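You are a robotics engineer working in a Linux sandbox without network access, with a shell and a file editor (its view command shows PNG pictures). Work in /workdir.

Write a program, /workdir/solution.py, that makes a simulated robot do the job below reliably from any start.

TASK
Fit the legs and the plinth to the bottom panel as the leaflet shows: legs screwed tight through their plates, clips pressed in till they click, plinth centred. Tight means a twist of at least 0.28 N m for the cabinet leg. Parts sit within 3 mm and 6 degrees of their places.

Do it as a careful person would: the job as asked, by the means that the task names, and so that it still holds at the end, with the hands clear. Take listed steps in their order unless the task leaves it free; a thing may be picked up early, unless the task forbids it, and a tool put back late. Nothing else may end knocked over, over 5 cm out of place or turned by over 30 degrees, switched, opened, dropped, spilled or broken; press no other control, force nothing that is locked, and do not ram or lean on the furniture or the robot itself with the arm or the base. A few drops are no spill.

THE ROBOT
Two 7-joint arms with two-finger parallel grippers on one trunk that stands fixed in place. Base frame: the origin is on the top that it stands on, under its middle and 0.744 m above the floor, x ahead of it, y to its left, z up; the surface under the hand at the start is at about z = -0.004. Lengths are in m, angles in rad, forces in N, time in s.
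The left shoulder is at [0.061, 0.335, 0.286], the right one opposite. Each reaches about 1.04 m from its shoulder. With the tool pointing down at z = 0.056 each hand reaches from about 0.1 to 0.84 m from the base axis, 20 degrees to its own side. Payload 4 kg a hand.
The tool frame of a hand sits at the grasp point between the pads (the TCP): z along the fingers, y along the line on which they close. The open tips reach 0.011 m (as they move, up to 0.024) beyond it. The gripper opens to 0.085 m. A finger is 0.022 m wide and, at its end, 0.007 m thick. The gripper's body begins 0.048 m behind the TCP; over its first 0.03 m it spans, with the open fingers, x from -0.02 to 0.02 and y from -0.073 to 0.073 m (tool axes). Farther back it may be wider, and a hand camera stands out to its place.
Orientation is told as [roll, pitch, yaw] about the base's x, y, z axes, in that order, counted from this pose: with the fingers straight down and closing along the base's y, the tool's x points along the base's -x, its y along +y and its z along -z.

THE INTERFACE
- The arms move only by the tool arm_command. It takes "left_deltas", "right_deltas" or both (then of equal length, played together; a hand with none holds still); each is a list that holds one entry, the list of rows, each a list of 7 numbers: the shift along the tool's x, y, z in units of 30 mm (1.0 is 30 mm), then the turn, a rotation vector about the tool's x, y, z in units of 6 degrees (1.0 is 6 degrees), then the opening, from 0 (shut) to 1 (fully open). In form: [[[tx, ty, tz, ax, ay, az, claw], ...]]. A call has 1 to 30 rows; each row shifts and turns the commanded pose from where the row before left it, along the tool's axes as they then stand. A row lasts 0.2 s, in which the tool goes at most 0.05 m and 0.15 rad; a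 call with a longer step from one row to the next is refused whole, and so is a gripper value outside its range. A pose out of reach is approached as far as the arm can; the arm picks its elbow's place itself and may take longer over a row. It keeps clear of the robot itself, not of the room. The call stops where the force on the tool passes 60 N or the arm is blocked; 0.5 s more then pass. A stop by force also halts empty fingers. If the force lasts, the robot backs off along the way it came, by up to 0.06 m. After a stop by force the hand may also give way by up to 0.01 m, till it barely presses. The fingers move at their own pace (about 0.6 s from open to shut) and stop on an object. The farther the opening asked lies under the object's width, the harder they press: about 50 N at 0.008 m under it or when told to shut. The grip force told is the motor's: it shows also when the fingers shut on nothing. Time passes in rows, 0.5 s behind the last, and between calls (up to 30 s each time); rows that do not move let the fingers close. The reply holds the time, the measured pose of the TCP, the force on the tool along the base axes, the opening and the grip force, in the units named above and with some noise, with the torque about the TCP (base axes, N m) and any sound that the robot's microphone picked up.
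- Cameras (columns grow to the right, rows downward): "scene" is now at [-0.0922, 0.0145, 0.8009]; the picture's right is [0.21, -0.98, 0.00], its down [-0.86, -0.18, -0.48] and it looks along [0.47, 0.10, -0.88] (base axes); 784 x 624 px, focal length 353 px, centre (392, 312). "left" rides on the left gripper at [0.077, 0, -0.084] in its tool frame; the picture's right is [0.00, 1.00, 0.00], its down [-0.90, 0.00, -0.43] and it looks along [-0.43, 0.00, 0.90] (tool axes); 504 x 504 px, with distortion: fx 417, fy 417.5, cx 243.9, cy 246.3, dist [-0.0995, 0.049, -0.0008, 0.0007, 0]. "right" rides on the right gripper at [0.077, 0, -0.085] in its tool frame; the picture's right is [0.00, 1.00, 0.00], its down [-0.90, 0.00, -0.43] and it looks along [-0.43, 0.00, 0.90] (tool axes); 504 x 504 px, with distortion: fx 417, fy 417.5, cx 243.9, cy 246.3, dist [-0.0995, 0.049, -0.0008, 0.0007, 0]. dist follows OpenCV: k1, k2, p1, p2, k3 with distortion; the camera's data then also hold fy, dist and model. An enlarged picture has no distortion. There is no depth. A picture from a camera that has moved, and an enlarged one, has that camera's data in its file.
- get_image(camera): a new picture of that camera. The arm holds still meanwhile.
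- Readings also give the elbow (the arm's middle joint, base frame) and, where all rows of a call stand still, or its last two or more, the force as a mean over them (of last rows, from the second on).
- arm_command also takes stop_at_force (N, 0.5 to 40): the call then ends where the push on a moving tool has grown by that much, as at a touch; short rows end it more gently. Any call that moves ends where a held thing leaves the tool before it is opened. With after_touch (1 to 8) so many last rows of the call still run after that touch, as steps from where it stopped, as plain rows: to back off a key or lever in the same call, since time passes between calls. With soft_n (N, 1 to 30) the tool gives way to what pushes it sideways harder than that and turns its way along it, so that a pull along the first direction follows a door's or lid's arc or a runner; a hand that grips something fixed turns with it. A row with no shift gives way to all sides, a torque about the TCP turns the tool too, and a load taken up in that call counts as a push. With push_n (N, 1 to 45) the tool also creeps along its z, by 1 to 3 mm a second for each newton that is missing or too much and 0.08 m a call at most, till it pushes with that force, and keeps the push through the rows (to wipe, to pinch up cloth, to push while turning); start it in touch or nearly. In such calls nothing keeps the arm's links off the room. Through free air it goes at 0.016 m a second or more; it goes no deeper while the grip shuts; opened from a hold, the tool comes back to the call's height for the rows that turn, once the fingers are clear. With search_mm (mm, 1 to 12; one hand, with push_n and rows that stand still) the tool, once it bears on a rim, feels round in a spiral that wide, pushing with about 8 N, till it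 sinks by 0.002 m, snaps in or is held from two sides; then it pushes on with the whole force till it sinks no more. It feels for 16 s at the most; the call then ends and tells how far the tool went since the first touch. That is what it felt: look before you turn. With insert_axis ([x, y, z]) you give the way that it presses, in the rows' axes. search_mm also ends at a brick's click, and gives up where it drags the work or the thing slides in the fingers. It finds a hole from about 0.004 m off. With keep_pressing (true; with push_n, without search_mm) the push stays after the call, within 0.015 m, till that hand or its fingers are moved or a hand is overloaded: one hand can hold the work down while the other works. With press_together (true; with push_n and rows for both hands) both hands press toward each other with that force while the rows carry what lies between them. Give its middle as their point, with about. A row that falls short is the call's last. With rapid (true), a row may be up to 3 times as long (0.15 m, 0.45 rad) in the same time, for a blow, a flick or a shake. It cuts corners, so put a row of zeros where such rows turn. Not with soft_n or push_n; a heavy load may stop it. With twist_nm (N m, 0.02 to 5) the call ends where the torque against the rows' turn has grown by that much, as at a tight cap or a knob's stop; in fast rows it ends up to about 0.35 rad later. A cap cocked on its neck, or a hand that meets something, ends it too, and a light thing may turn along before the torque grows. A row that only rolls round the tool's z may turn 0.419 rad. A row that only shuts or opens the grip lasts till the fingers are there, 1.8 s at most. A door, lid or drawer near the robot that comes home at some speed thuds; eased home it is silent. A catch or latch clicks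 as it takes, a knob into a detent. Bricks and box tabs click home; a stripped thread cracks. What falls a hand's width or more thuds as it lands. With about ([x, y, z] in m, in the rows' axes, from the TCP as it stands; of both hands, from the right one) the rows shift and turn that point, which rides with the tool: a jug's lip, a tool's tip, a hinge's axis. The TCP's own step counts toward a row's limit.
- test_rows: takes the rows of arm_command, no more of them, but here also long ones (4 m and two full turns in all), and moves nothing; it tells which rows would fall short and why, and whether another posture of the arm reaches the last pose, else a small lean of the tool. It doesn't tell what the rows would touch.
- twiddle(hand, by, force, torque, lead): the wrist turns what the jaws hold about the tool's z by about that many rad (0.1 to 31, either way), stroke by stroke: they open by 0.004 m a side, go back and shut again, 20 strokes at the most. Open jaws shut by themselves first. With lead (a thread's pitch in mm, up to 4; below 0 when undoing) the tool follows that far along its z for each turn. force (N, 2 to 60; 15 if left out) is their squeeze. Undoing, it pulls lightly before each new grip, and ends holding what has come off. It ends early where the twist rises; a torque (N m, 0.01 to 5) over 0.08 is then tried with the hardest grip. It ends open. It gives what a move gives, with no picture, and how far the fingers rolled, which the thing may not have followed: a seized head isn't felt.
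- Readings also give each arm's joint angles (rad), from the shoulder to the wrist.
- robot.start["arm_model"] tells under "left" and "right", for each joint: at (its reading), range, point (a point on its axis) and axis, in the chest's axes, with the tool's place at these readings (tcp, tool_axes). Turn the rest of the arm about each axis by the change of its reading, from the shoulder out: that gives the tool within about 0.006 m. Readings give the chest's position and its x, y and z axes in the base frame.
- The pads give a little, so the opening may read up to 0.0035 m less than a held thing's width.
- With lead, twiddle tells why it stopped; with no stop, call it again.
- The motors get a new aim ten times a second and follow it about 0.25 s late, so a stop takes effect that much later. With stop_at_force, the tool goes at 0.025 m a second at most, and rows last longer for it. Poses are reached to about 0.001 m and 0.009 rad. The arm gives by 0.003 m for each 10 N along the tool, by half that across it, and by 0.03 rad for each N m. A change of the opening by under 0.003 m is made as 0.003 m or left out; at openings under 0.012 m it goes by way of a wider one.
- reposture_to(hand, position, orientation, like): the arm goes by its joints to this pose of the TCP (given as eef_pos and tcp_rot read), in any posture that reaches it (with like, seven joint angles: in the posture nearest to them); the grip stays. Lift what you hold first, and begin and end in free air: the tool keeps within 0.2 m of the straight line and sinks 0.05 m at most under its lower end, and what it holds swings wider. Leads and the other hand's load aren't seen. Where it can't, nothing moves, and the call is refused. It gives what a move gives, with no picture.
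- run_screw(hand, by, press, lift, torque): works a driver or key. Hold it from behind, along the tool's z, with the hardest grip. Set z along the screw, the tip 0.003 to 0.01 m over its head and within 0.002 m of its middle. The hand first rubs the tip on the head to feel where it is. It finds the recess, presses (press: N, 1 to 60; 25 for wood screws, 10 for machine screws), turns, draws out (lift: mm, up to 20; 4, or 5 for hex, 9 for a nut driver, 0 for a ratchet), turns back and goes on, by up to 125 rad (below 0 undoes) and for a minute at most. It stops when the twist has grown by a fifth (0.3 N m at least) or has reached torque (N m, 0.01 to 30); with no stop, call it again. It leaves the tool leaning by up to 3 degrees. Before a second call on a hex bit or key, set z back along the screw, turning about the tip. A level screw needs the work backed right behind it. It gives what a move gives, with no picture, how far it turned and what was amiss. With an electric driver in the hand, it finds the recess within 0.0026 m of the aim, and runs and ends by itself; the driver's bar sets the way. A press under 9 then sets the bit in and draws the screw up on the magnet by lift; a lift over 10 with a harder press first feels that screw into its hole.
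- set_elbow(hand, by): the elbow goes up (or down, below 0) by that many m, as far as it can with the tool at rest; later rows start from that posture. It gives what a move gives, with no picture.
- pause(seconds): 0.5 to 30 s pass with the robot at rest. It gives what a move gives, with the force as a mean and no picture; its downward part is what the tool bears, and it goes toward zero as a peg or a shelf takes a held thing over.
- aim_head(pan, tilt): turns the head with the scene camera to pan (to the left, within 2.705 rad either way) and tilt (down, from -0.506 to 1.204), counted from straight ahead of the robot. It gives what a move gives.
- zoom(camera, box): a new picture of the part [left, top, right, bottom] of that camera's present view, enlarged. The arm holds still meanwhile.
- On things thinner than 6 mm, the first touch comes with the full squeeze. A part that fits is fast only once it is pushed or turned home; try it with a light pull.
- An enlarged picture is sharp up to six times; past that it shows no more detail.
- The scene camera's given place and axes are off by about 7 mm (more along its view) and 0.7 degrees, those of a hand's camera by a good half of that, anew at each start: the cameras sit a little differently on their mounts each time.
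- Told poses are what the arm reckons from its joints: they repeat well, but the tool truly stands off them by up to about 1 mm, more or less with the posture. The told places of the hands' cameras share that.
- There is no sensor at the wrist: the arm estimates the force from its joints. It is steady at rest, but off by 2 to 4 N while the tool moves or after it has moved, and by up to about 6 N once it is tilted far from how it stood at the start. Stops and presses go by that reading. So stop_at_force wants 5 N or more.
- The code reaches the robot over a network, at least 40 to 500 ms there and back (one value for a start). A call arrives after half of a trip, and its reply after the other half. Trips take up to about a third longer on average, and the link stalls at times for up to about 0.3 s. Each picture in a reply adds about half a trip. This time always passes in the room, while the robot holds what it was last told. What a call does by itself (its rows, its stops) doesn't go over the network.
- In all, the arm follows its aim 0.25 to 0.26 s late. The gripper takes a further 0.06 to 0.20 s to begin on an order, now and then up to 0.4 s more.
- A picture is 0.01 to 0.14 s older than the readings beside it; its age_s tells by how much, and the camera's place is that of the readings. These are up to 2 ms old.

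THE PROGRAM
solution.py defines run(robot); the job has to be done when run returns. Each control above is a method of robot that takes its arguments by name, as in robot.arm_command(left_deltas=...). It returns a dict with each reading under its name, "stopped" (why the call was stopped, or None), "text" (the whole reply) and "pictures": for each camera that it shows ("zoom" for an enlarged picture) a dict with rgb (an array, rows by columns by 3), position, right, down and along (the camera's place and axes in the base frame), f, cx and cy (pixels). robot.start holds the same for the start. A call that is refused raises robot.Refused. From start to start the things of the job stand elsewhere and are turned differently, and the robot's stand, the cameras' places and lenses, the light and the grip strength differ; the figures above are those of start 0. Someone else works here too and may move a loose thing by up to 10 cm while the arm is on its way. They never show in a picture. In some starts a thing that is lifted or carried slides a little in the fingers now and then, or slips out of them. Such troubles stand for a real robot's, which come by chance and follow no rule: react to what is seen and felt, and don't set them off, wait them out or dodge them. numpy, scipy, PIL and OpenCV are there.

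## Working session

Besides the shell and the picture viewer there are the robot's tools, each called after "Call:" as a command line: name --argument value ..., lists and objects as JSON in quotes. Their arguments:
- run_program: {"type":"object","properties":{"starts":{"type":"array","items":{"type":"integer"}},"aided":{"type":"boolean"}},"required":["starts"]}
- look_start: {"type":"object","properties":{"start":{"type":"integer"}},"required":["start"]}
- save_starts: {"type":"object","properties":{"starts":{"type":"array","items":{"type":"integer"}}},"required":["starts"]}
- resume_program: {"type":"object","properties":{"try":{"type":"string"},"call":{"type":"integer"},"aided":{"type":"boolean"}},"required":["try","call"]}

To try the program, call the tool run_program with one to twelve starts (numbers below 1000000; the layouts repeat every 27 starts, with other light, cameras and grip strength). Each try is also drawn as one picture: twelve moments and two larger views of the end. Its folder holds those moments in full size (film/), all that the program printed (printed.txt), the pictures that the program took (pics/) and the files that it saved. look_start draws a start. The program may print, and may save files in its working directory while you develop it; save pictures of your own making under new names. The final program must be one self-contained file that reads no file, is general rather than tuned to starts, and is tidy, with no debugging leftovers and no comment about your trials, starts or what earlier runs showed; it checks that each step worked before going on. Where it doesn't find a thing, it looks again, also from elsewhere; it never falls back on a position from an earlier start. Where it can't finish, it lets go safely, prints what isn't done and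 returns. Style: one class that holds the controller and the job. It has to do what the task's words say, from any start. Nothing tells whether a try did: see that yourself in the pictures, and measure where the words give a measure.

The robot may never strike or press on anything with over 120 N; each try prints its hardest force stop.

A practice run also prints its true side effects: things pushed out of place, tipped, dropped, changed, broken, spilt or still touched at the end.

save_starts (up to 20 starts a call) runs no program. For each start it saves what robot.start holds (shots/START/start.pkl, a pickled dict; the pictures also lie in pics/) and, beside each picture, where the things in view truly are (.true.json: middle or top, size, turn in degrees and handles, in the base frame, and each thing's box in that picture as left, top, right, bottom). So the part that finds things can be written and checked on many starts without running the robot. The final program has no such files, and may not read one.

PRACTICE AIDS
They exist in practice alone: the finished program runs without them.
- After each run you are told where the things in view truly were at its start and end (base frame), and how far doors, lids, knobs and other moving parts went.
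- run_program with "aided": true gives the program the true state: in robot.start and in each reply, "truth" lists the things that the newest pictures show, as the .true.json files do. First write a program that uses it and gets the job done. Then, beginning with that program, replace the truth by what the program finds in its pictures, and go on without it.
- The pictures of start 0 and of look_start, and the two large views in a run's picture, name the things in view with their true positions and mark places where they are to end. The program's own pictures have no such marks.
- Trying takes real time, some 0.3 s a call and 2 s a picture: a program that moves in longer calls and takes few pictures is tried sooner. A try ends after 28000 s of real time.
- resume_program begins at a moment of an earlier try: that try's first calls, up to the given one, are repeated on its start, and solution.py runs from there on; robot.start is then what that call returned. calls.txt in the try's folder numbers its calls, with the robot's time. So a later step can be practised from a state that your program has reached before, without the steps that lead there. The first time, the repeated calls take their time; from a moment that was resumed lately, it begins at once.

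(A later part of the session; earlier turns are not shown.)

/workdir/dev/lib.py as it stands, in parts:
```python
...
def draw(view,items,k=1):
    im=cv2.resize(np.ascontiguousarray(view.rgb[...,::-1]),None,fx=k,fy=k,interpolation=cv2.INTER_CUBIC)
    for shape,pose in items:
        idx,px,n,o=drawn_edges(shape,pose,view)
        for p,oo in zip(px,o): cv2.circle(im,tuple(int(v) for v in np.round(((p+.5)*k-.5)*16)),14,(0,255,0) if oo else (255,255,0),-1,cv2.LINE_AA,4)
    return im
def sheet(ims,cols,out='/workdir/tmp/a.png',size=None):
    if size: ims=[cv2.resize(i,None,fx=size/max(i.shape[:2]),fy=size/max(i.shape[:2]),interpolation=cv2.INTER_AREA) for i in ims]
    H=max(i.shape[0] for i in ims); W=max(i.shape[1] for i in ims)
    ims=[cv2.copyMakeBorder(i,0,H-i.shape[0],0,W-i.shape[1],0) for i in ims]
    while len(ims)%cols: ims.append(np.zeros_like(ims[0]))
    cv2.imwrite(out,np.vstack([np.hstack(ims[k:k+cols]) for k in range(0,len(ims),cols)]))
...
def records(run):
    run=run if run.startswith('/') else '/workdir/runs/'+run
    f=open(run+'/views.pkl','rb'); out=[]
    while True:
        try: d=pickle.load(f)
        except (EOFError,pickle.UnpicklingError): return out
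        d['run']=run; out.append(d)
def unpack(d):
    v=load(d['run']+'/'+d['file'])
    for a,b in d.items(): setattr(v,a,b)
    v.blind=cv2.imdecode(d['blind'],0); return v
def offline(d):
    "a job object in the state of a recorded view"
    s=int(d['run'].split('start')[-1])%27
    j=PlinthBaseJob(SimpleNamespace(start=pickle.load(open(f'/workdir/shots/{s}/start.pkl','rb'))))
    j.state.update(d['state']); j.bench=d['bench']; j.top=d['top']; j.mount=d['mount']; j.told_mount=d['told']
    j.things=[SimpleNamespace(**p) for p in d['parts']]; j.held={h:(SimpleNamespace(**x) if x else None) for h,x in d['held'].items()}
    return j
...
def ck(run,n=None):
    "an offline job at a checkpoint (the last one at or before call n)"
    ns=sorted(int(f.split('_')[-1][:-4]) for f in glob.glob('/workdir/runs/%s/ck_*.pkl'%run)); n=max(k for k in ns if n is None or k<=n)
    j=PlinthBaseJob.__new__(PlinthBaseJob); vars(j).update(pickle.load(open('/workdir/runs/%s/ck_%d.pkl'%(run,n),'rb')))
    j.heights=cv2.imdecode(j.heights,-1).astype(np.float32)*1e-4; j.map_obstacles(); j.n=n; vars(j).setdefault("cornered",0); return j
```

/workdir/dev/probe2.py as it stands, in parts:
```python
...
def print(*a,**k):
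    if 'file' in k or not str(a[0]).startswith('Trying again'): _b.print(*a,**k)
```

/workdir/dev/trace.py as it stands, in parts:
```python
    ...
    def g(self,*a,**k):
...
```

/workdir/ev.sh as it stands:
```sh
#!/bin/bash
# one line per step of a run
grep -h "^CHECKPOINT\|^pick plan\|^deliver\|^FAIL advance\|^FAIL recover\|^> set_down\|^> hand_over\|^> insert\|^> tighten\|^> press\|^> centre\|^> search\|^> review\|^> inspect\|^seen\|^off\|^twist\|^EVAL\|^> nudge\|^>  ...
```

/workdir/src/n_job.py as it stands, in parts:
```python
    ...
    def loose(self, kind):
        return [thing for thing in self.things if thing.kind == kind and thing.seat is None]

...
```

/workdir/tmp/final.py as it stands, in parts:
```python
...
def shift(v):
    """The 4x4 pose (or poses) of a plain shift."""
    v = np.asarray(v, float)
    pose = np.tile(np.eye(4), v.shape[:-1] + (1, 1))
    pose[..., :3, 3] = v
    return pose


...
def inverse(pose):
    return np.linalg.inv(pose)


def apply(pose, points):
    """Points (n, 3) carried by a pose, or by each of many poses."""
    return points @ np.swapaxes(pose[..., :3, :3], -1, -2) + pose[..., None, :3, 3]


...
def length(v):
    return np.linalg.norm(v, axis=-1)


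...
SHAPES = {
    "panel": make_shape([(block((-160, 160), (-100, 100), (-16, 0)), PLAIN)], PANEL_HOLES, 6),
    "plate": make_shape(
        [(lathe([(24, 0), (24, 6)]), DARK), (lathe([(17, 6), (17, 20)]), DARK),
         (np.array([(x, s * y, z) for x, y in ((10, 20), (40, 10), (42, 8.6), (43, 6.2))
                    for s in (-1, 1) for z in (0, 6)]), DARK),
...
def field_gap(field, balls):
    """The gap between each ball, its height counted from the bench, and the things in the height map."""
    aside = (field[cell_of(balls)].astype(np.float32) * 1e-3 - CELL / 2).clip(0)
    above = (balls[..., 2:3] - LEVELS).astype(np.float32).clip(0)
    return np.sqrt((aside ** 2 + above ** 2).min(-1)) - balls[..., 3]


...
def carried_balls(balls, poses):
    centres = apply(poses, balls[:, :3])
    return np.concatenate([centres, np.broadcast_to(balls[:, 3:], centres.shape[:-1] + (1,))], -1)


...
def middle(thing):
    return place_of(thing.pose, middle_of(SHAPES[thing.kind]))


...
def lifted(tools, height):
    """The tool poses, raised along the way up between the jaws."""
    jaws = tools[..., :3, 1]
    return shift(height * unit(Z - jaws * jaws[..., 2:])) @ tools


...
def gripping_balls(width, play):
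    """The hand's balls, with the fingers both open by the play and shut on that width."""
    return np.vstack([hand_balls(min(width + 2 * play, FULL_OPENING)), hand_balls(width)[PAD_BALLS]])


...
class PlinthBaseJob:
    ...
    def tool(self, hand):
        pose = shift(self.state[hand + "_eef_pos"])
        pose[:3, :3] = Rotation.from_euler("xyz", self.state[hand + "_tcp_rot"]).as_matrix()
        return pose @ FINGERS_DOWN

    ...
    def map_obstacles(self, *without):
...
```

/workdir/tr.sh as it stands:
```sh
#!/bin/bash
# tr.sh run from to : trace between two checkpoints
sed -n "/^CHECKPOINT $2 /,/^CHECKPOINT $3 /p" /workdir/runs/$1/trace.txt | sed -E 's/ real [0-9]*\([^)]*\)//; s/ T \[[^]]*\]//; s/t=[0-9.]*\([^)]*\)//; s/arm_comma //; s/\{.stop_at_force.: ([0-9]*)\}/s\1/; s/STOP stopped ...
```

```bash
cd /workdir && export OMP_NUM_THREADS=1 && cat dev/moved.py | head -20; python3 dev/moved.py 051_start146 2>&1 | cut -c1-150 | head -50; ./tr.sh 051_start146 329 342; ./tr.sh 051_start146 358 372;  ./tr.sh 051_start146 388 453 | grep -v "^view\|^[lr] p" ; ./tr.sh 051_start146 947 974
```

```text
# usage: moved.py run : when things other than the handled one moved, by the truth
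exec(open('/workdir/dev/lib.py').read())
for a in sys.argv[1:]:
  run=sorted(glob.glob('/workdir/runs/'+a+'*'))[0]; last={}; print(run[14:])
  for d in records(run):
    tr=d['truth'] or []
    if isinstance(tr,dict): tr=sum([v if isinstance(v,list) else v.get('things',[]) for v in tr.values()],[])
    for t in tr:
        if t['name'] in('bottom panel','plinth board','plinth rest','leg holder','plate holder') and 'centre' in t:
            c=np.array(t['centre']); o=last.get(t['name'])
            if o is not None and length(c-o[0])>0.004: print(' ',t['name'],'views',o[1],d['n'],d['why'],'t',d['state']['clock'],np.round((c-o[0])*1e3),round(t['yaw']-o[2]))
            last[t['name']]=(c,d['n'],t['yaw'])
051_start146
  plinth board views 82 83 look_at t 325.3 [-38.   5.  10.] 5
  plinth rest views 82 83 look_at t 325.3 [-11.   2.   8.] -1
  plinth board views 83 84 look_at t 331.2 [-30.   8. -22.] 2
  plinth rest views 83 84 look_at t 331.2 [-15.   5.   1.] 1
  plinth board views 90 91 look_at t 374.2 [7. 6. 0.] -2
  plinth rest views 90 91 look_at t 374.2 [ 6.  1. -1.] -2
  plinth board views 95 96 scan t 405.3 [ 20. -10.  -3.] -11
  plinth rest views 95 96 scan t 405.3 [ 19. -14.   0.] -10
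  plinth board views 124 125 look_at t 542.8 [ 0. -2. -9.] 1
  bottom panel views 196 197 scan t 1031.4 [-1.  4.  0.] -3
  plinth board views 196 197 scan t 1031.4 [ 5.  4. -1.] -5
  plinth rest views 196 197 scan t 1031.4 [ 5.  2. -1.] -4
  plinth board views 203 204 scan t 1192.2 [5. 5. 0.] -3
  plinth board views 253 254 look_at t 1672.4 [ 5.  3. 79.] 2
  plinth rest views 253 254 look_at t 1672.4 [ 9.  6. 71.] 2
  plinth board views 254 255 look_at t 1679.0 [-46.  49. 100.] 280
  plinth rest views 254 255 look_at t 1679.0 [-110. -238.  -77.] 225
  plinth board views 257 258 look_at t 1699.5 [-170.   35.  -60.] -94
  plinth board views 259 260 insert t 1700.8 [29. -9. 30.] 0
  plinth board views 260 261 look_at t 1712.8 [ -26.    9. -109.] 0
  plinth board views 266 267 scan t 1743.3 [1. 4. 0.] 0
CHECKPOINT 329 leg
view 121 right look_at
in hand p=(0.2 -0.2 0.3) r=(0.1 -0.0 0.1) 0.79
view 122 right look_at
in hand p=(-0.0 -0.7 0.1) r=(-0.2 0.0 0.1) 0.82
view 123 right insert
#335  r p [0.3521 -0.0499 0.1563] F [-0.8 0.2 0.4] w 0.0412 90.4 s8  
view 124 right insert
panel p=(-1.6 -0.2 -1.3) r=(-0.0 0.0 0.1) 0.22
#337  r p [0.3524 -0.0483 0.139] F [-0.9 0.3 0.2] w 0.0412 90.8   
#338  r p [0.3516 -0.0488 0.1388] F [-0.8 -0.3 -0.8] w 0.0412 90.3   
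#339  r p [0.3502 -0.0483 0.1057] F [-1.8 0.1 1.1] w 0.0412 90.9 s7 STOP 
SHORT [-1.5744  0.4302  3.7238]
view 125 right look_at
in hand p=(-1.3 0.1 -1.0) r=(0.4 0.7 0.0) 0.68
off p=(-3.2 -0.4 2.7) r=(0.2 1.0 -0.1)
#341  r p [0.3502 -0.0479 0.1056] F [0.9 -0.7 0.2] w 0.0488 0.0   
#342  r p [0.3506 -0.0478 0.1812] F [-1.3 -0.8 0.1] w 0.0488 0.2   
CHECKPOINT 342 leg
CHECKPOINT 358 leg
view 131 left look_at
in hand p=(0.4 -0.4 -0.3) r=(-0.5 -0.2 -0.1) 0.82
view 132 left look_at
in hand p=(2.6 0.7 -0.1) r=(0.5 -2.5 -0.1) 0.76
view 133 left insert
#365  l p [0.2852 0.1741 0.1561] F [1.3 -0.4 -1.3] w 0.0412 88.9 s8  
view 134 left insert
panel p=(-0.2 -2.1 -1.1) r=(-0.0 -0.0 -0.3) 0.80
#367  l p [0.2848 0.1746 0.1393] F [-0.1 -0.2 -1.2] w 0.0412 89.2   
#368  l p [0.2847 0.1747 0.1383] F [-0.9 -0.7 -1.5] w 0.0412 89.8   
#369  l p [0.2856 0.1752 0.1048] F [1.3 -0.9 0.3] w 0.0412 89.9 s7 STOP 
SHORT [0.9662 0.3565 3.1575]
view 135 left look_at
in hand p=(-1.4 0.4 0.1) r=(0.0 1.0 -0.0) 0.66
off p=(-0.5 -0.2 3.3) r=(0.1 1.1 0.1)
#371  l p [0.2856 0.1752 0.1047] F [1.2 -0.9 -0.1] w 0.0488 0.1   
#372  l p [0.2847 0.1751 0.1801] F [1.0 0.2 1.2] w 0.0488 0.1   
CHECKPOINT 372 leg
CHECKPOINT 388 leg
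in hand p=(-0.5 -0.2 0.0) r=(-0.4 0.9 -0.0) 0.73
FAIL insert stopped (left hand): the held thing left the tool
FAIL deliver stopped (left hand): the held thing left the tool
FAIL advance stopped (left hand): the held thing left the tool
#391  l p [0.3001 0.0754 0.2929] F [0.1 1.2 0.3] w 0.0 71.8   
CHECKPOINT 391 leg
#393  l p [0.281 0.0383 0.1551] F [-0.7 -0.8 1.7] w 0.0851 0.1   
#395  l p [0.3161 0.0387 0.1538] F [-0.6 -0.3 0.3] w 0.0851 0.1   
#397  l p [0.28 0.0736 0.1526] F [1.1 0.2 1.4] w 0.0851 0.1   
seen leg p=(305.7 76.7 25.6) r=(94.8 29.5 -107.4) 0.51 0.83 moved [-9.9618 -6.0138 14.5444]
pick plan left 1.1 of 1.7 w41 [0. 0. 0.] p=(-10.3 0.0 65.7) r=(0.0 -50.0 0.0)
#399  l p [0.2804 0.0732 0.1525] F [1.5 0.0 1.4] w 0.0553 0.0   
before grasp p=(-0.1 -0.1 -0.5) r=(0.2 0.0 -0.0) 0.45
#402  l p [0.257 0.0371 0.0803] F [0.8 -0.1 0.4] w 0.0553 0.0   
before grasp p=(-0.0 -0.3 -0.3) r=(0.2 0.0 -0.0) 0.43
#404  l p [0.2566 0.0363 0.0469] F [-0.2 -1.3 0.0] w 0.0553 0.1 s9  
#405  l p [0.2567 0.0362 0.0469] F [0.0 -0.9 0.5] w 0.0416 88.5   
#406  l p [0.2568 0.0371 0.127] F [1.1 -0.9 -0.3] w 0.0416 88.7   
CHECKPOINT 406 leg
in hand p=(-1.3 -0.7 -0.5) r=(-0.8 2.2 -0.0) 0.85
in hand p=(-0.5 0.6 0.4) r=(0.1 -0.7 -0.1) 0.80
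#412  l p [0.266 -0.0331 0.1526] F [-0.6 1.7 0.7] w 0.0416 88.6 s8  
panel p=(-0.3 0.3 -0.0) r=(0.0 0.0 -0.1) 0.62
#414  l p [0.2659 -0.033 0.1361] F [0.1 1.1 1.4] w 0.0416 88.9   
#415  l p [0.2656 -0.0331 0.1362] F [0.5 1.1 1.4] w 0.0416 88.5   
#416  l p [0.265 -0.0337 0.1027] F [0.1 1.9 0.8] w 0.0416 89.3 s7 STOP 
SHORT [-0.2905 -0.4614  3.7959]
in hand p=(0.1 0.9 -0.6) r=(0.2 1.4 -0.0) 0.64
off p=(0.8 0.5 3.2) r=(0.2 1.2 -0.4)
#418  l p [0.2649 -0.0336 0.1027] F [0.0 1.9 0.7] w 0.0488 0.1   
#419  l p [0.2637 -0.0325 0.178] F [-0.4 1.5 -0.3] w 0.0488 0.0   
CHECKPOINT 419 leg
#421  l p [0.2885 0.0841 0.2874] F [1.7 -0.4 1.2] w 0.0848 0.0   
#423  l p [0.288 0.0342 0.2848] F [-0.1 0.5 1.5] w 0.0848 0.2   
#425  l p [0.3398 0.0849 0.2846] F [0.1 -0.8 1.5] w 0.0848 0.1   
panel p=(2.9 -0.5 1.1) r=(0.0 0.0 -0.2) 0.59
panel p=(-0.0 0.0 0.0) r=(0.0 0.0 -0.0) 0.58
#429  l p [0.2885 0.0067 0.4454] F [0.5 0.1 0.3] w 0.0848 0.1   
#431  l p [0.3632 0.0795 0.4438] F [1.6 0.4 0.2] w 0.0848 0.0   
#435  l p [0.2876 0.0309 0.287] F [0.8 -0.8 0.5] w 0.0848 0.1   
#437  l p [0.3385 0.0814 0.2859] F [1.9 0.5 -0.1] w 0.0848 0.0   
panel p=(-0.4 -0.1 -0.7) r=(0.0 0.0 -0.1) 0.55
panel p=(0.0 0.0 0.0) r=(0.0 0.0 0.0) 0.55
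review leg p=(5.0 0.1 -0.0) r=(0.0 -0.0 0.0) 0.05
review leg p=(-0.7 0.9 -0.0) r=(0.0 -0.0 0.2) 0.51
review leg p=(-0.1 -1.0 -0.0) r=(0.0 0.0 -0.1) 0.48
review leg p=(-1.2 -0.2 -0.0) r=(0.0 0.0 -0.3) 0.55
FAIL review a leg is not in its seat
FAIL advance a leg is not in its seat
CHECKPOINT 438 leg
#441  r p [0.4191 0.1415 0.1975] F [0.4 -2.3 0.5] w 0.0851 0.0   
#443  r p [0.4185 0.1755 0.1954] F [-0.8 -3.0 -0.1] w 0.0851 0.0   
#445  r p [0.385 0.1409 0.1955] F [0.4 -0.5 1.4] w 0.0851 0.0   
seen leg p=(389.8 187.7 77.8) r=(8.8 102.5 -4.6) 0.09 0.46 moved [16.5095 21.4563 19.5386]
#450  l p [0.3774 0.114 0.3637] F [0.3 -0.1 1.6] w 0.0848 0.1   
#452  l p [0.3978 0.1949 0.362] F [2.0 -0.2 0.8] w 0.0848 0.0   
FAIL inspect the leg is not where it was
FAIL pick the leg is not where it was
FAIL advance the leg is not where it was
CHECKPOINT 453 leg
CHECKPOINT 947 plinth
#949  r p [0.4338 -0.0284 0.3117] F [-0.2 -2.8 2.1] w 0.0848 0.1   
view 249 right scan
#951  r p [0.48 -0.0546 0.3097] F [0.2 -2.1 1.1] w 0.0848 0.1   
view 250 right scan
#953  r p [0.4595 0.0162 0.3077] F [-0.3 -2.2 1.3] w 0.0848 0.1   
view 251 right scan
seen plinth p=(481.9 -17.5 11.3) r=(50.0 -84.1 -89.1) 0.81 1.14 moved [-23.0693  13.9952 -24.4873]
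pick plan right 4.1 of 8.7 w76 [0. 0. 0.] p=(61.8 -13.5 38.0) r=(89.0 15.7 15.7)
#955  r p [0.4592 0.0178 0.3077] F [-0.4 -3.1 1.9] w 0.0848 0.0   
view 252 right look_at
before grasp p=(0.0 0.1 1.2) r=(0.0 0.0 -0.0) 0.83
#958  r p [0.4772 0.0542 0.0596] F [-1.5 -1.3 0.8] w 0.0848 0.1   
view 253 right look_at
before grasp p=(0.0 0.1 1.1) r=(0.0 0.0 -0.0) 0.81
#960  r p [0.4756 0.0551 0.0249] F [-0.3 0.0 0.5] w 0.0848 0.1 s9  
#961  r p [0.476 0.0552 0.0254] F [-0.5 0.2 0.6] w 0.0769 89.9   
#962  r p [0.4759 0.0547 0.1056] F [0.9 -1.5 -1.3] w 0.0769 90.3   
CHECKPOINT 962 plinth
view 254 right look_at
in hand p=(0.1 0.3 -2.4) r=(-0.6 -2.2 0.6) 0.93
deliver inf 62.65430898704267 5.4529147824484525
view 255 right look_at
in hand p=(0.0 0.1 -0.2) r=(-0.1 -0.1 -0.2) 0.93
#967  l p [0.2054 0.7 0.4623] F [-0.3 1.4 0.6] w 0.0239 0.1   
view 256 right look_at
in hand p=(-0.0 -0.1 0.1) r=(0.1 -0.0 0.0) 0.93
#970  l p [0.3986 0.1067 0.2433] F [1.0 2.5 1.4] w 0.0239 0.0   
#971  l p [0.4002 0.08 0.2183] F [1.0 1.0 2.1] w 0.0236 0.0 s7  
short of the part p=(-0.9 -0.2 0.9) r=(-0.3 -0.2 -0.1)
#972  l p [0.4002 0.0801 0.2184] F [1.1 0.9 1.8] w 0.0101 90.9   
#973  r p [0.4541 0.0296 0.2185] F [0.8 -2.9 3.3] w 0.0851 0.0   
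#974  r p [0.4537 -0.0241 0.2713] F [2.0 -2.2 2.3] w 0.0851 0.1   
CHECKPOINT 974 plinth
```

```bash
cd /workdir && export OMP_NUM_THREADS=1 && ./tr.sh 051_start146 202 226; python3 - <<'E'
exec(open('/workdir/dev/lib.py').read())
log=lambda *a:None
run='051_start146'; R=records(run); ims=[]
for n in (78,81,82,83,84,91):
    d=R[n]; v=unpack(d); j=offline(d)
    items=[(SHAPES[p.kind],p.pose) for p in j.things if p.kind in('plinth','rest','leg')]
    im=draw(v,items); cv2.putText(im,str(n),(5,25),0,0.8,(0,0,255),2); ims.append(im)
    print(n,[(t['name'][-5:],t['centre'],t['yaw'],t.get('tilt')) for t in d['truth'] or [] if t['name'] in('plinth board','plinth rest')],[(p.kind,np.round(middle(p),3)) for p in j.things if p.kind in('plinth','rest')])
sheet(ims,3,size=400)
E
```

```text
CHECKPOINT 202 leg
#204  r p [0.4183 -0.2359 0.1525] F [1.6 0.2 -0.2] w 0.0851 0.0   
view 79 right scan
#206  r p [0.4176 -0.2009 0.1508] F [0.5 -2.3 -1.7] w 0.0851 0.0   
view 80 right scan
#208  r p [0.3838 -0.236 0.1505] F [0.6 -0.4 -0.7] w 0.0851 0.1   
view 81 right scan
seen leg p=(386.2 -225.1 10.0) r=(-56.8 69.7 71.9) 0.60 0.85 moved [0.5497 3.4028 2.3694]
pick plan right 2.4 of 6.4 w41 [0. 0. 0.] p=(12.7 0.0 52.4) r=(0.0 110.0 0.0)
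#210  r p [0.3839 -0.2363 0.1504] F [0.2 -0.8 0.2] w 0.0553 0.0   
view 82 right look_at
before grasp p=(-0.0 -0.2 -0.3) r=(-0.1 0.0 -0.0) 0.68
#213  r p [0.4035 -0.1765 0.0644] F [1.5 -0.4 2.3] w 0.0556 0.7   
view 83 right look_at
before grasp p=(-0.0 -0.2 -0.3) r=(-0.1 0.0 -0.0) 0.64
#215  r p [0.3947 -0.1763 0.0312] F [1.4 -0.2 2.4] w 0.0553 0.1 s9  
#216  r p [0.3945 -0.1764 0.0313] F [1.4 -0.3 2.5] w 0.0412 89.4   
#217  r p [0.3946 -0.1763 0.1113] F [0.5 -1.5 0.8] w 0.0412 89.3   
CHECKPOINT 217 leg
view 84 right look_at
in hand p=(-3.1 -0.0 0.1) r=(0.5 -0.7 -0.2) 0.64
deliver inf 4.305477046184996 None
view 85 right look_at
in hand p=(-2.4 -1.0 -1.0) r=(-0.3 0.2 -0.0) 0.68
#223  r p [0.5977 0.3098 0.0687] F [0.2 -0.7 -0.7] w 0.0412 89.6 s8  
#224  r p [0.5977 0.3089 0.0359] F [0.5 -1.3 1.4] w 0.0412 88.8 s6  
#225  r p [0.5981 0.3095 0.0372] F [0.0 -2.0 1.8] w 0.0488 0.1   
#226  r p [0.5974 0.3101 0.1112] F [0.8 -1.5 0.3] w 0.0488 0.0   
CHECKPOINT 226 leg
78 [('board', [0.471, -0.014, 0.041], -103.0, 0), (' rest', [0.471, -0.014, 0.01], -103.0, 0)] [('plinth', array([ 0.471, -0.015,  0.039])), ('rest', array([ 0.471, -0.015,  0.008]))]
81 [('board', [0.471, -0.014, 0.041], -103.0, 0), (' rest', [0.471, -0.014, 0.01], -103.0, 0)] [('plinth', array([ 0.471, -0.015,  0.039])), ('rest', array([ 0.471, -0.015,  0.008]))]
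82 [('board', [0.471, -0.014, 0.041], -103.0, 0), (' rest', [0.471, -0.014, 0.01], -103.0, 0)] [('plinth', array([ 0.471, -0.015,  0.039])), ('rest', array([ 0.471, -0.015,  0.008]))]
83 [('board', [0.433, -0.009, 0.051], -98.0, 34), (' rest', [0.46, -0.012, 0.018], -104.0, 33)] [('plinth', array([ 0.471, -0.015,  0.039])), ('rest', array([ 0.471, -0.015,  0.008]))]
84 [('board', [0.403, -0.001, 0.029], -96.0, 69), (' rest', [0.445, -0.007, 0.019], -103.0, 70)] [('plinth', array([ 0.471, -0.015,  0.039])), ('rest', array([ 0.471, -0.015,  0.008]))]
91 [('board', [0.41, 0.005, 0.029], -98.0, 70), (' rest', [0.451, -0.006, 0.018], -105.0, 72)] [('plinth', array([ 0.471, -0.015,  0.039])), ('rest', array([ 0.471, -0.015,  0.008]))]
```

View /workdir/tmp/a.png

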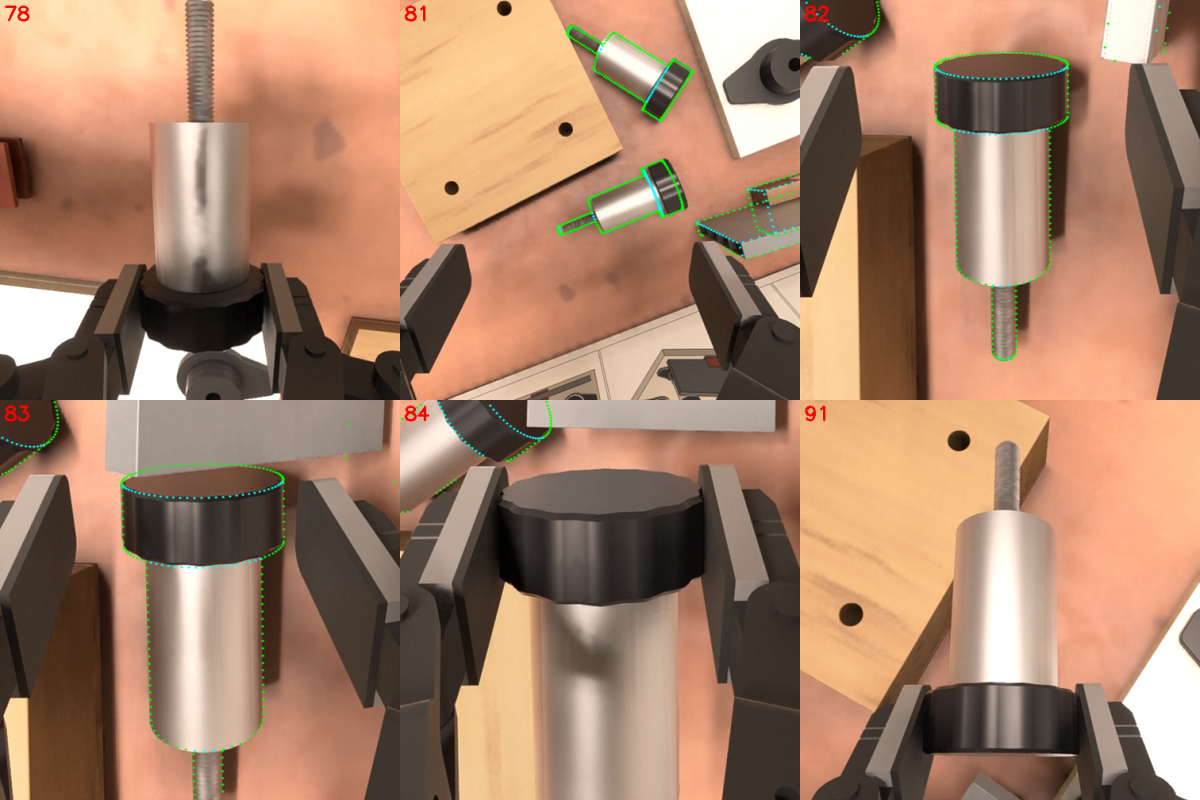

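```bash
cd /workdir && export OMP_NUM_THREADS=1 && cat > dev/show.py <<'E'
import ast,glob,sys
S=''.join(open(f).read() for f in sorted(glob.glob('/workdir/src/*.py')))
for n in ast.parse(S).body:
    name=n.name if isinstance(n,ast.FunctionDef) else n.targets[0].id if isinstance(n,ast.Assign) and isinstance(n.targets[0],ast.Name) else None
    if name in sys.argv[1:]: print(ast.get_source_segment(S,n))
E
python3 dev/show.py hand_balls gripping_balls stamp distance_field field_gap cell_of cells_round CELL MAP_SIZE LEVELS PAD_BALLS GUARD_BALLS lifted finger_blocks carried_balls TALLEST; python3 - <<'E'
exec(open('/workdir/dev/lib.py').read())
log=lambda *a:None
run='051_start146'; R=records(run); j=ck(run,202)
P=[p for p in j.things if p.kind=='plinth'][0]
print(SHAPES['plinth'].corners.min(0),SHAPES['plinth'].corners.max(0))
for n in (82,83):
    j.state.update(R[n]['state']); T=j.tool('right')
    C=apply(inverse(T)@P.pose,SHAPES['plinth'].corners); print(n,np.round(C[length(C)<0.15]*1e3))
T=shift(-0.035*Z)@T
C=apply(inverse(T)@P.pose,SHAPES['plinth'].corners); print(np.round(C[length(C)<0.15]*1e3))
j.map_obstacles(*j.loose('leg'))
for h in np.arange(0,0.08,0.01):
    B=gripping_balls(0.0414,0.007); g=field_gap(j.field,carried_balls(B,lifted(T,h)[None])-[0,0,j.top,0])[0]; print('%.2f'%h,np.round(g.min()*1e3,1),np.round(B[g.argmin()]*1e3))
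E
```

```text
def finger_blocks(opening):
    """Corners of blocks in the tool's frame that hold the fingers, as far as the hand's camera sees them."""
    y, z = opening * 500, finger_reach(opening) * 1e3
    blocks = [block((-11.3, 11.3), (y - 0.4, y + 7), (z - 38, z)), block((-8, 8), (y + 5, y + 15), (z - 45, z - 9)),
              np.vstack([block((-20, 20), (y - 0.5, y + 22), (z - 50, z - 37)), block((-20, 20), (5, 70), (-75,))])]
    return [corners * [1, side, 1] * 1e-3 for corners in blocks for side in (-1, 1)]
TALLEST = 0.28
CELL = 0.0025
MAP_SIZE = (680, 1000)
LEVELS = np.array([6, 10, 14, 16, 19, 22, 25, 28, 32, 36, 40, 44, 52, 64, 82, 92, 104, 125, 155, 195, 240, 280]) * 1e-3
def cell_of(points):
    index = np.floor((points[..., :2] - MAP_CORNER) / CELL).astype(int).clip(0, np.subtract(MAP_SIZE, 1))
    return index[..., 0], index[..., 1]
def cells_round(low, high):
    """The slices of the height map that cover a box, and the middles of their cells."""
    (i0, j0), (i1, j1) = cell_of(low), cell_of(high)
    return np.s_[i0:i1 + 1, j0:j1 + 1], (np.moveaxis(np.mgrid[i0:i1 + 1, j0:j1 + 1], 0, -1) + 0.5) * CELL + MAP_CORNER
def stamp(heights, shape, pose):
    """Raise the height map to the top of a shape."""
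    for corners, planes in zip(shape.pieces, shape.solids):
        corners, planes = apply(pose, corners), planes @ inverse(pose)
        box, middles = cells_round(corners.min(0), corners.max(0))
        rate = np.where(np.abs(planes[:, 2]) < 1e-6, 1e-6, planes[:, 2])
        at = -(middles @ planes[:, :2].T + planes[:, 3]) / rate
        top, bottom = at[..., rate > 0].min(-1), at[..., rate < 0].max(-1)
        heights[box] = np.maximum(heights[box], np.where(top >= bottom, top, 0))
def distance_field(heights):
    """For each cell and level, how far (mm) it is to the nearest thing that stands so high."""
    limits = (LEVELS + np.r_[0.003, LEVELS[:-1]]) / 2
    slices = (cv2.distanceTransform((heights < limit).astype(np.uint8), cv2.DIST_L2, 5) for limit in limits)
    return cv2.merge([cv2.convertScaleAbs(cells.clip(0, 100), alpha=CELL * 1e3) for cells in slices])
def field_gap(field, balls):
    """The gap between each ball, its height counted from the bench, and the things in the height map."""
    aside = (field[cell_of(balls)].astype(np.float32) * 1e-3 - CELL / 2).clip(0)
    above = (balls[..., 2:3] - LEVELS).astype(np.float32).clip(0)
    return np.sqrt((aside ** 2 + above ** 2).min(-1)) - balls[..., 3]
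PAD_BALLS = np.r_[0:11, 24:35]
def hand_balls(opening):
    """Balls (x, y, z, radius) in the tool's frame that fill the fingers, the gripper, its cameras and the wrist."""
    y, z = opening * 500, finger_reach(opening) * 1e3
    half = [(x, y + 3.3, z - back, 4) for x, back in ((-6, 4), (0, 4), (6, 4), (-7.3, 9), (7.3, 9), (-7.3, 15),
                                                      (7.3, 15), (-7.3, 23), (7.3, 23), (-7.3, 32), (7.3, 32))]
    half += [(0, y + 7, z - 19, 7.5), (0, y + 8, z - 29, 9)]
    half += [(x, y + 11, z - 46, 13) for x in (-7, 7)] + [(x, y / 2 + 12, z / 2 - 57, 14) for x in (-7, 7)]
    half += [(0, y + 20, z - 53, 11), (0, 0.6 * y + 40, z / 2 - 57, 12), (0, 0.3 * y + 53, -76, 16), (0, 42, -88, 20)]
    half += [(0, 20, -75, 26), (81, 10, -92, 27), (58, 25, -168, 28)]
    middle = [(0, 0, -105, 39), (0, 0, -135, 42), (45, 0, -120, 25), (0, 0, -170, 48), (0, 0, -215, 48),
              (0, 0, -260, 52), (0, 0, -310, 62)]
    return np.vstack([half, np.multiply(half, [1, -1, 1, 1]), middle]) * 1e-3
def carried_balls(balls, poses):
    centres = apply(poses, balls[:, :3])
    return np.concatenate([centres, np.broadcast_to(balls[:, 3:], centres.shape[:-1] + (1,))], -1)
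GUARD_BALLS = np.array([(0, y, -0.03, 0.047) for y in (-0.035, 0.035)])
def lifted(tools, height):
    """The tool poses, raised along the way up between the jaws."""
    jaws = tools[..., :3, 1]
    return shift(height * unit(Z - jaws * jaws[..., 2:])) @ tools
def gripping_balls(width, play):
    """The hand's balls, with the fingers both open by the play and shut on that width."""
    return np.vstack([hand_balls(min(width + 2 * play, FULL_OPENING)), hand_balls(width)[PAD_BALLS]])
[-0.15  -0.005  0.   ] [0.15  0.005 0.076]
82 [[-29.  52.  88.]
 [  5.  33.  23.]
 [-29.  43.  91.]
 [  5.  23.  26.]]
83 [[ -9.  52.  54.]
 [ 25.  33. -11.]
 [ -9.  43.  57.]
 [ 26.  24.  -8.]]
[[  7.  43.  24.]
 [ 41.  24. -41.]
 [  7.  34.  27.]
 [ 41.  15. -38.]]
0.00 1.8 [ 7. 31. 11.  4.]
0.01 -0.2 [ 7. 31. 11.  4.]
0.02 -0.2 [ 6. 31. 16.  4.]
0.03 -0.2 [ 6. 31. 16.  4.]
0.04 -0.2 [ 6. 31. 16.  4.]
0.05 -0.2 [ 6. 31. 16.  4.]
0.06 -0.2 [ 6. 24. 18.  4.]
0.07 -0.2 [ 6. 24. 18.  4.]
```

```bash
cd /workdir && export OMP_NUM_THREADS=1 && ./tr.sh 051_start146 242 256; grep -A12 "BUG" runs/051_start146/trace.txt | grep -A12 Traceback | cut -c1-140; python3 - <<'E'
exec(open('/workdir/dev/lib.py').read())
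log=lambda *a:None
run='051_start146'; R=records(run); last=None
for d in R[60:215]:
    s=[(t['name'][-5:],t['centre'],t.get('tilt')) for t in d['truth'] or [] if t['name'] in('leg plate','cabinet leg') and length(np.array(t['centre'][:2])-[0.42,0.17])<0.09]
    if s and s!=last: print(d['n'],d['why'],s)
    last=s or last
E
```

```text
CHECKPOINT 242 leg
view 91 right look_at
in hand p=(1.0 0.6 -0.9) r=(0.9 0.3 0.3) 0.77
view 92 right look_at
in hand p=(0.6 -0.4 0.2) r=(-0.1 0.3 0.3) 0.78
view 93 right insert
#249  r p [0.3811 0.1656 0.1557] F [0.3 -1.6 0.9] w 0.0416 90.9 s8  
view 94 right insert
panel p=(-1.5 -0.8 -0.2) r=(0.0 0.0 0.4) 0.51
#251  r p [0.379 0.1663 0.138] F [0.2 -1.2 1.0] w 0.0416 90.8   
#252  r p [0.3787 0.168 0.1381] F [-1.0 -0.5 0.0] w 0.0416 90.5   
#253  r p [0.3796 0.1671 0.1114] F [-1.0 -0.1 3.6] w 0.0416 90.5 s7 STOP 
SHORT [ 0.8499  0.2478 10.565 ]
view 95 right look_at
in hand p=(-0.5 -0.5 -0.1) r=(-0.0 -0.1 0.1) 0.67
off p=(0.6 0.1 10.5) r=(0.1 -0.3 -0.0)
#255  r p [0.3792 0.1671 0.1111] F [-0.1 -1.2 2.9] w 0.0491 0.0   
#256  r p [0.3789 0.1675 0.1863] F [0.4 -0.1 2.0] w 0.0491 0.0   
CHECKPOINT 256 leg
Traceback (most recent call last):
  File "solution.py", line 2477, in g
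    try: return f(self,*a,**k)
                ~^^^^^^^^^^^^^
  File "solution.py", line 2368, in advance
    self.pick(kind)
    ~~~~~~~~~^^^^^^
  File "solution.py", line 2477, in g
    try: return f(self,*a,**k)
                ~^^^^^^^^^^^^^
  File "solution.py", line 2037, in pick
    self.inspect(part)
60 scan [('plate', [0.393, 0.178, 0.019], 0)]
92 look_at [('plate', [0.393, 0.178, 0.019], 0), ('t leg', [0.39, 0.167, 0.125], 1)]
93 insert [('plate', [0.393, 0.178, 0.019], 0), ('t leg', [0.391, 0.167, 0.125], 1)]
94 insert [('plate', [0.393, 0.178, 0.019], 0), ('t leg', [0.392, 0.166, 0.105], 1)]
95 look_at [('plate', [0.393, 0.178, 0.019], 0), ('t leg', [0.391, 0.168, 0.061], 2)]
96 scan [('plate', [0.449, 0.175, 0.027], 137), ('t leg', [0.502, 0.15, 0.014], 83)]
125 look_at [('plate', [0.463, 0.187, 0.012], 178), ('t leg', [0.502, 0.156, 0.014], 83)]
151 look_at [('plate', [0.462, 0.187, 0.012], 178), ('t leg', [0.502, 0.156, 0.014], 83)]
172 look_at [('plate', [0.463, 0.188, 0.012], 178), ('t leg', [0.502, 0.156, 0.094], 83)]
173 look_at [('plate', [0.463, 0.188, 0.012], 178)]
180 look_at [('plate', [0.463, 0.188, 0.012], 178), ('t leg', [0.387, 0.164, 0.13], 0)]
181 insert [('plate', [0.463, 0.188, 0.012], 178), ('t leg', [0.386, 0.164, 0.13], 0)]
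182 insert [('plate', [0.463, 0.188, 0.012], 178), ('t leg', [0.388, 0.164, 0.105], 1)]
183 look_at [('plate', [0.463, 0.188, 0.012], 178), ('t leg', [0.39, 0.165, 0.053], 0)]
197 scan [('plate', [0.473, 0.188, 0.012], 178), ('t leg', [0.394, 0.165, 0.053], 0)]
204 scan [('plate', [0.483, 0.188, 0.011], 180), ('t leg', [0.398, 0.164, 0.053], 0)]
211 scan [('plate', [0.489, 0.187, 0.011], 180), ('t leg', [0.4, 0.161, 0.053], 0)]
```

```bash
cd /workdir && for r in $(cd runs; ls -d 04[2-79]_* 05*); do ./ev.sh $r | awk -v r=$r '/leg .*insert \(/{n++; z=$NF; gsub(/\)/,"",z); if(z+0>6) printf "%s:%s ", r, $0} /is not in its seat/{printf "[%s %s] ", r,$0}'; done | fold -w 200; echo; python3 dev/show.py DEPTH MISSES; cat dev/res.py dev/at.py | head -40; sed -n '/^CHECKPOINT 256/,/view 96/p' runs/051_start146/trace.txt | cut -c1-220; sed -n 252,262p runs/051_start146/calls.txt
```

```text
[043_start100 948 clip review !! a clip is not in its seat] 051_start146:242 leg insert (0.6 0.1 10.5) [051_start146 419 leg review !! a leg is not in its seat] 
DEPTH = {"plate": 0.008, "leg": 0.032, "clip": 0.007, "plinth": 0.02}
MISSES = {"plate": [*turn(Z, [0, 0, 0.05, -0.05]), *AROUND[:6]], "leg": [*turn(Z, [0, 0]), *AROUND],
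          "clip": [*turn(Z, [0, 0]), *AROUND], "plinth": shift(np.outer([0, 1, -1, 2, -2, 3, -3, 4, -4], 0.0007 * Y))}
def run(robot):
    def _off(l):
        s=_pickle.load(open('/workdir/runs/%s/ck_%s.pkl'%tuple(l),'rb'))['state']
        return sum(np.abs(np.array(s[h+'_joint angles'])-robot.start[h+'_joint angles']).sum() for h in HANDS)
    run,n=min((l.split() for l in open('/workdir/tmp/resume.txt') if l.strip()),key=_off)
    j=restore(robot,run,int(n))
    for a,b in dict(mishaps=0,sprung=0,reviewed={'panel','plate','leg'},random=np.random.default_rng(0)).items(): vars(j).setdefault(a,b)
    for p in j.things+[h for h in j.held.values() if h]:
        for a,b in vars(make_thing(p.kind,p.pose)).items(): vars(p).setdefault(a,b)
    _ck=checkpoint; _c=[0]; lim=int(open('/workdir/tmp/limit.txt').read())
    def ck2(j,tag=''):
        _ck(j,tag); _c[0]+=1
        if _c[0]>lim and tag!='end': raise KeyboardInterrupt
    globals()['checkpoint']=ck2
    try: j.work()
    except KeyboardInterrupt: print('limit')
    pass; checkpoint(j,'end'); evaluate(j)
# at.py run x y [count] [why] : crops of the scans that look best at a point
exec(open('/workdir/dev/lib.py').read())
ims=[]
for spec in sys.argv[1:]:
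    a=spec.split(','); run=sorted(glob.glob('/workdir/runs/'+a[0]))[0]; p=np.array([float(a[1]),float(a[2]),0.015]); R=records(run)
    C=[]
    for d in R:
        if d['why']!='scan': continue
        v=SimpleNamespace(**d); px=project(v,p)
        if (px>40).all() and (px<460).all(): C.append((length(place_of(d['pose'])-p),d['n'],d))
    C.sort(key=lambda c:c[:2]); N=int(a[3]) if len(a)>3 else 4
    for k in np.linspace(0,(len(C)-1)**0.5,N)**2:
        dist,n,d=C[int(k)]; v=unpack(d); px=project(v,p); s=int(0.1*v.f/dist)
        im=cv2.getRectSubPix(np.ascontiguousarray(v.rgb[...,::-1]),(2*s,2*s),tuple(map(float,px))); im=cv2.resize(im,(340,340),interpolation=cv2.INTER_CUBIC)
        cv2.putText(im,'%s %d d=%.2f'%(a[0][9:],n,dist),(4,16),0,0.55,(255,0,255),2); ims.append(im)
sheet(ims,4)
CHECKPOINT 256 leg
> advance leg
> pick leg
> inspect ('leg', array([ 0.137, -0.187,  0.009]))
> scan [ 0.132 -0.202  0.011] 0.25
   #257 t=404.2(+5.7) real 472(+2.6) reposture r p [0.1899, -0.1868, 0.1455] F [1.7, -0.1, 0.3] T [0.12, 0.02, 0.16] w 0.0491 0.0 dq 1.66 off 0.06 q [ 0.53  0.39 -0.06  2.16 -0.16  1.09  2.64]  
   #258 t=405.3(+1.1) real 473(+0.6) arm_comma r p [0.19, -0.1868, 0.1454] F [1.6, -0.1, 0.2] T [0.12, 0.02, 0.17] w 0.0851 0.1   
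   view 96 right scan pics/292_zoom.png
252 390.0 s arm_command
253 395.0 s arm_command
254 395.1 s zoom
255 397.2 s arm_command
256 398.5 s arm_command
257 404.2 s reposture_to
258 405.3 s arm_command
259 405.4 s zoom
260 406.2 s arm_command
261 406.2 s zoom
262 407.3 s arm_command
```

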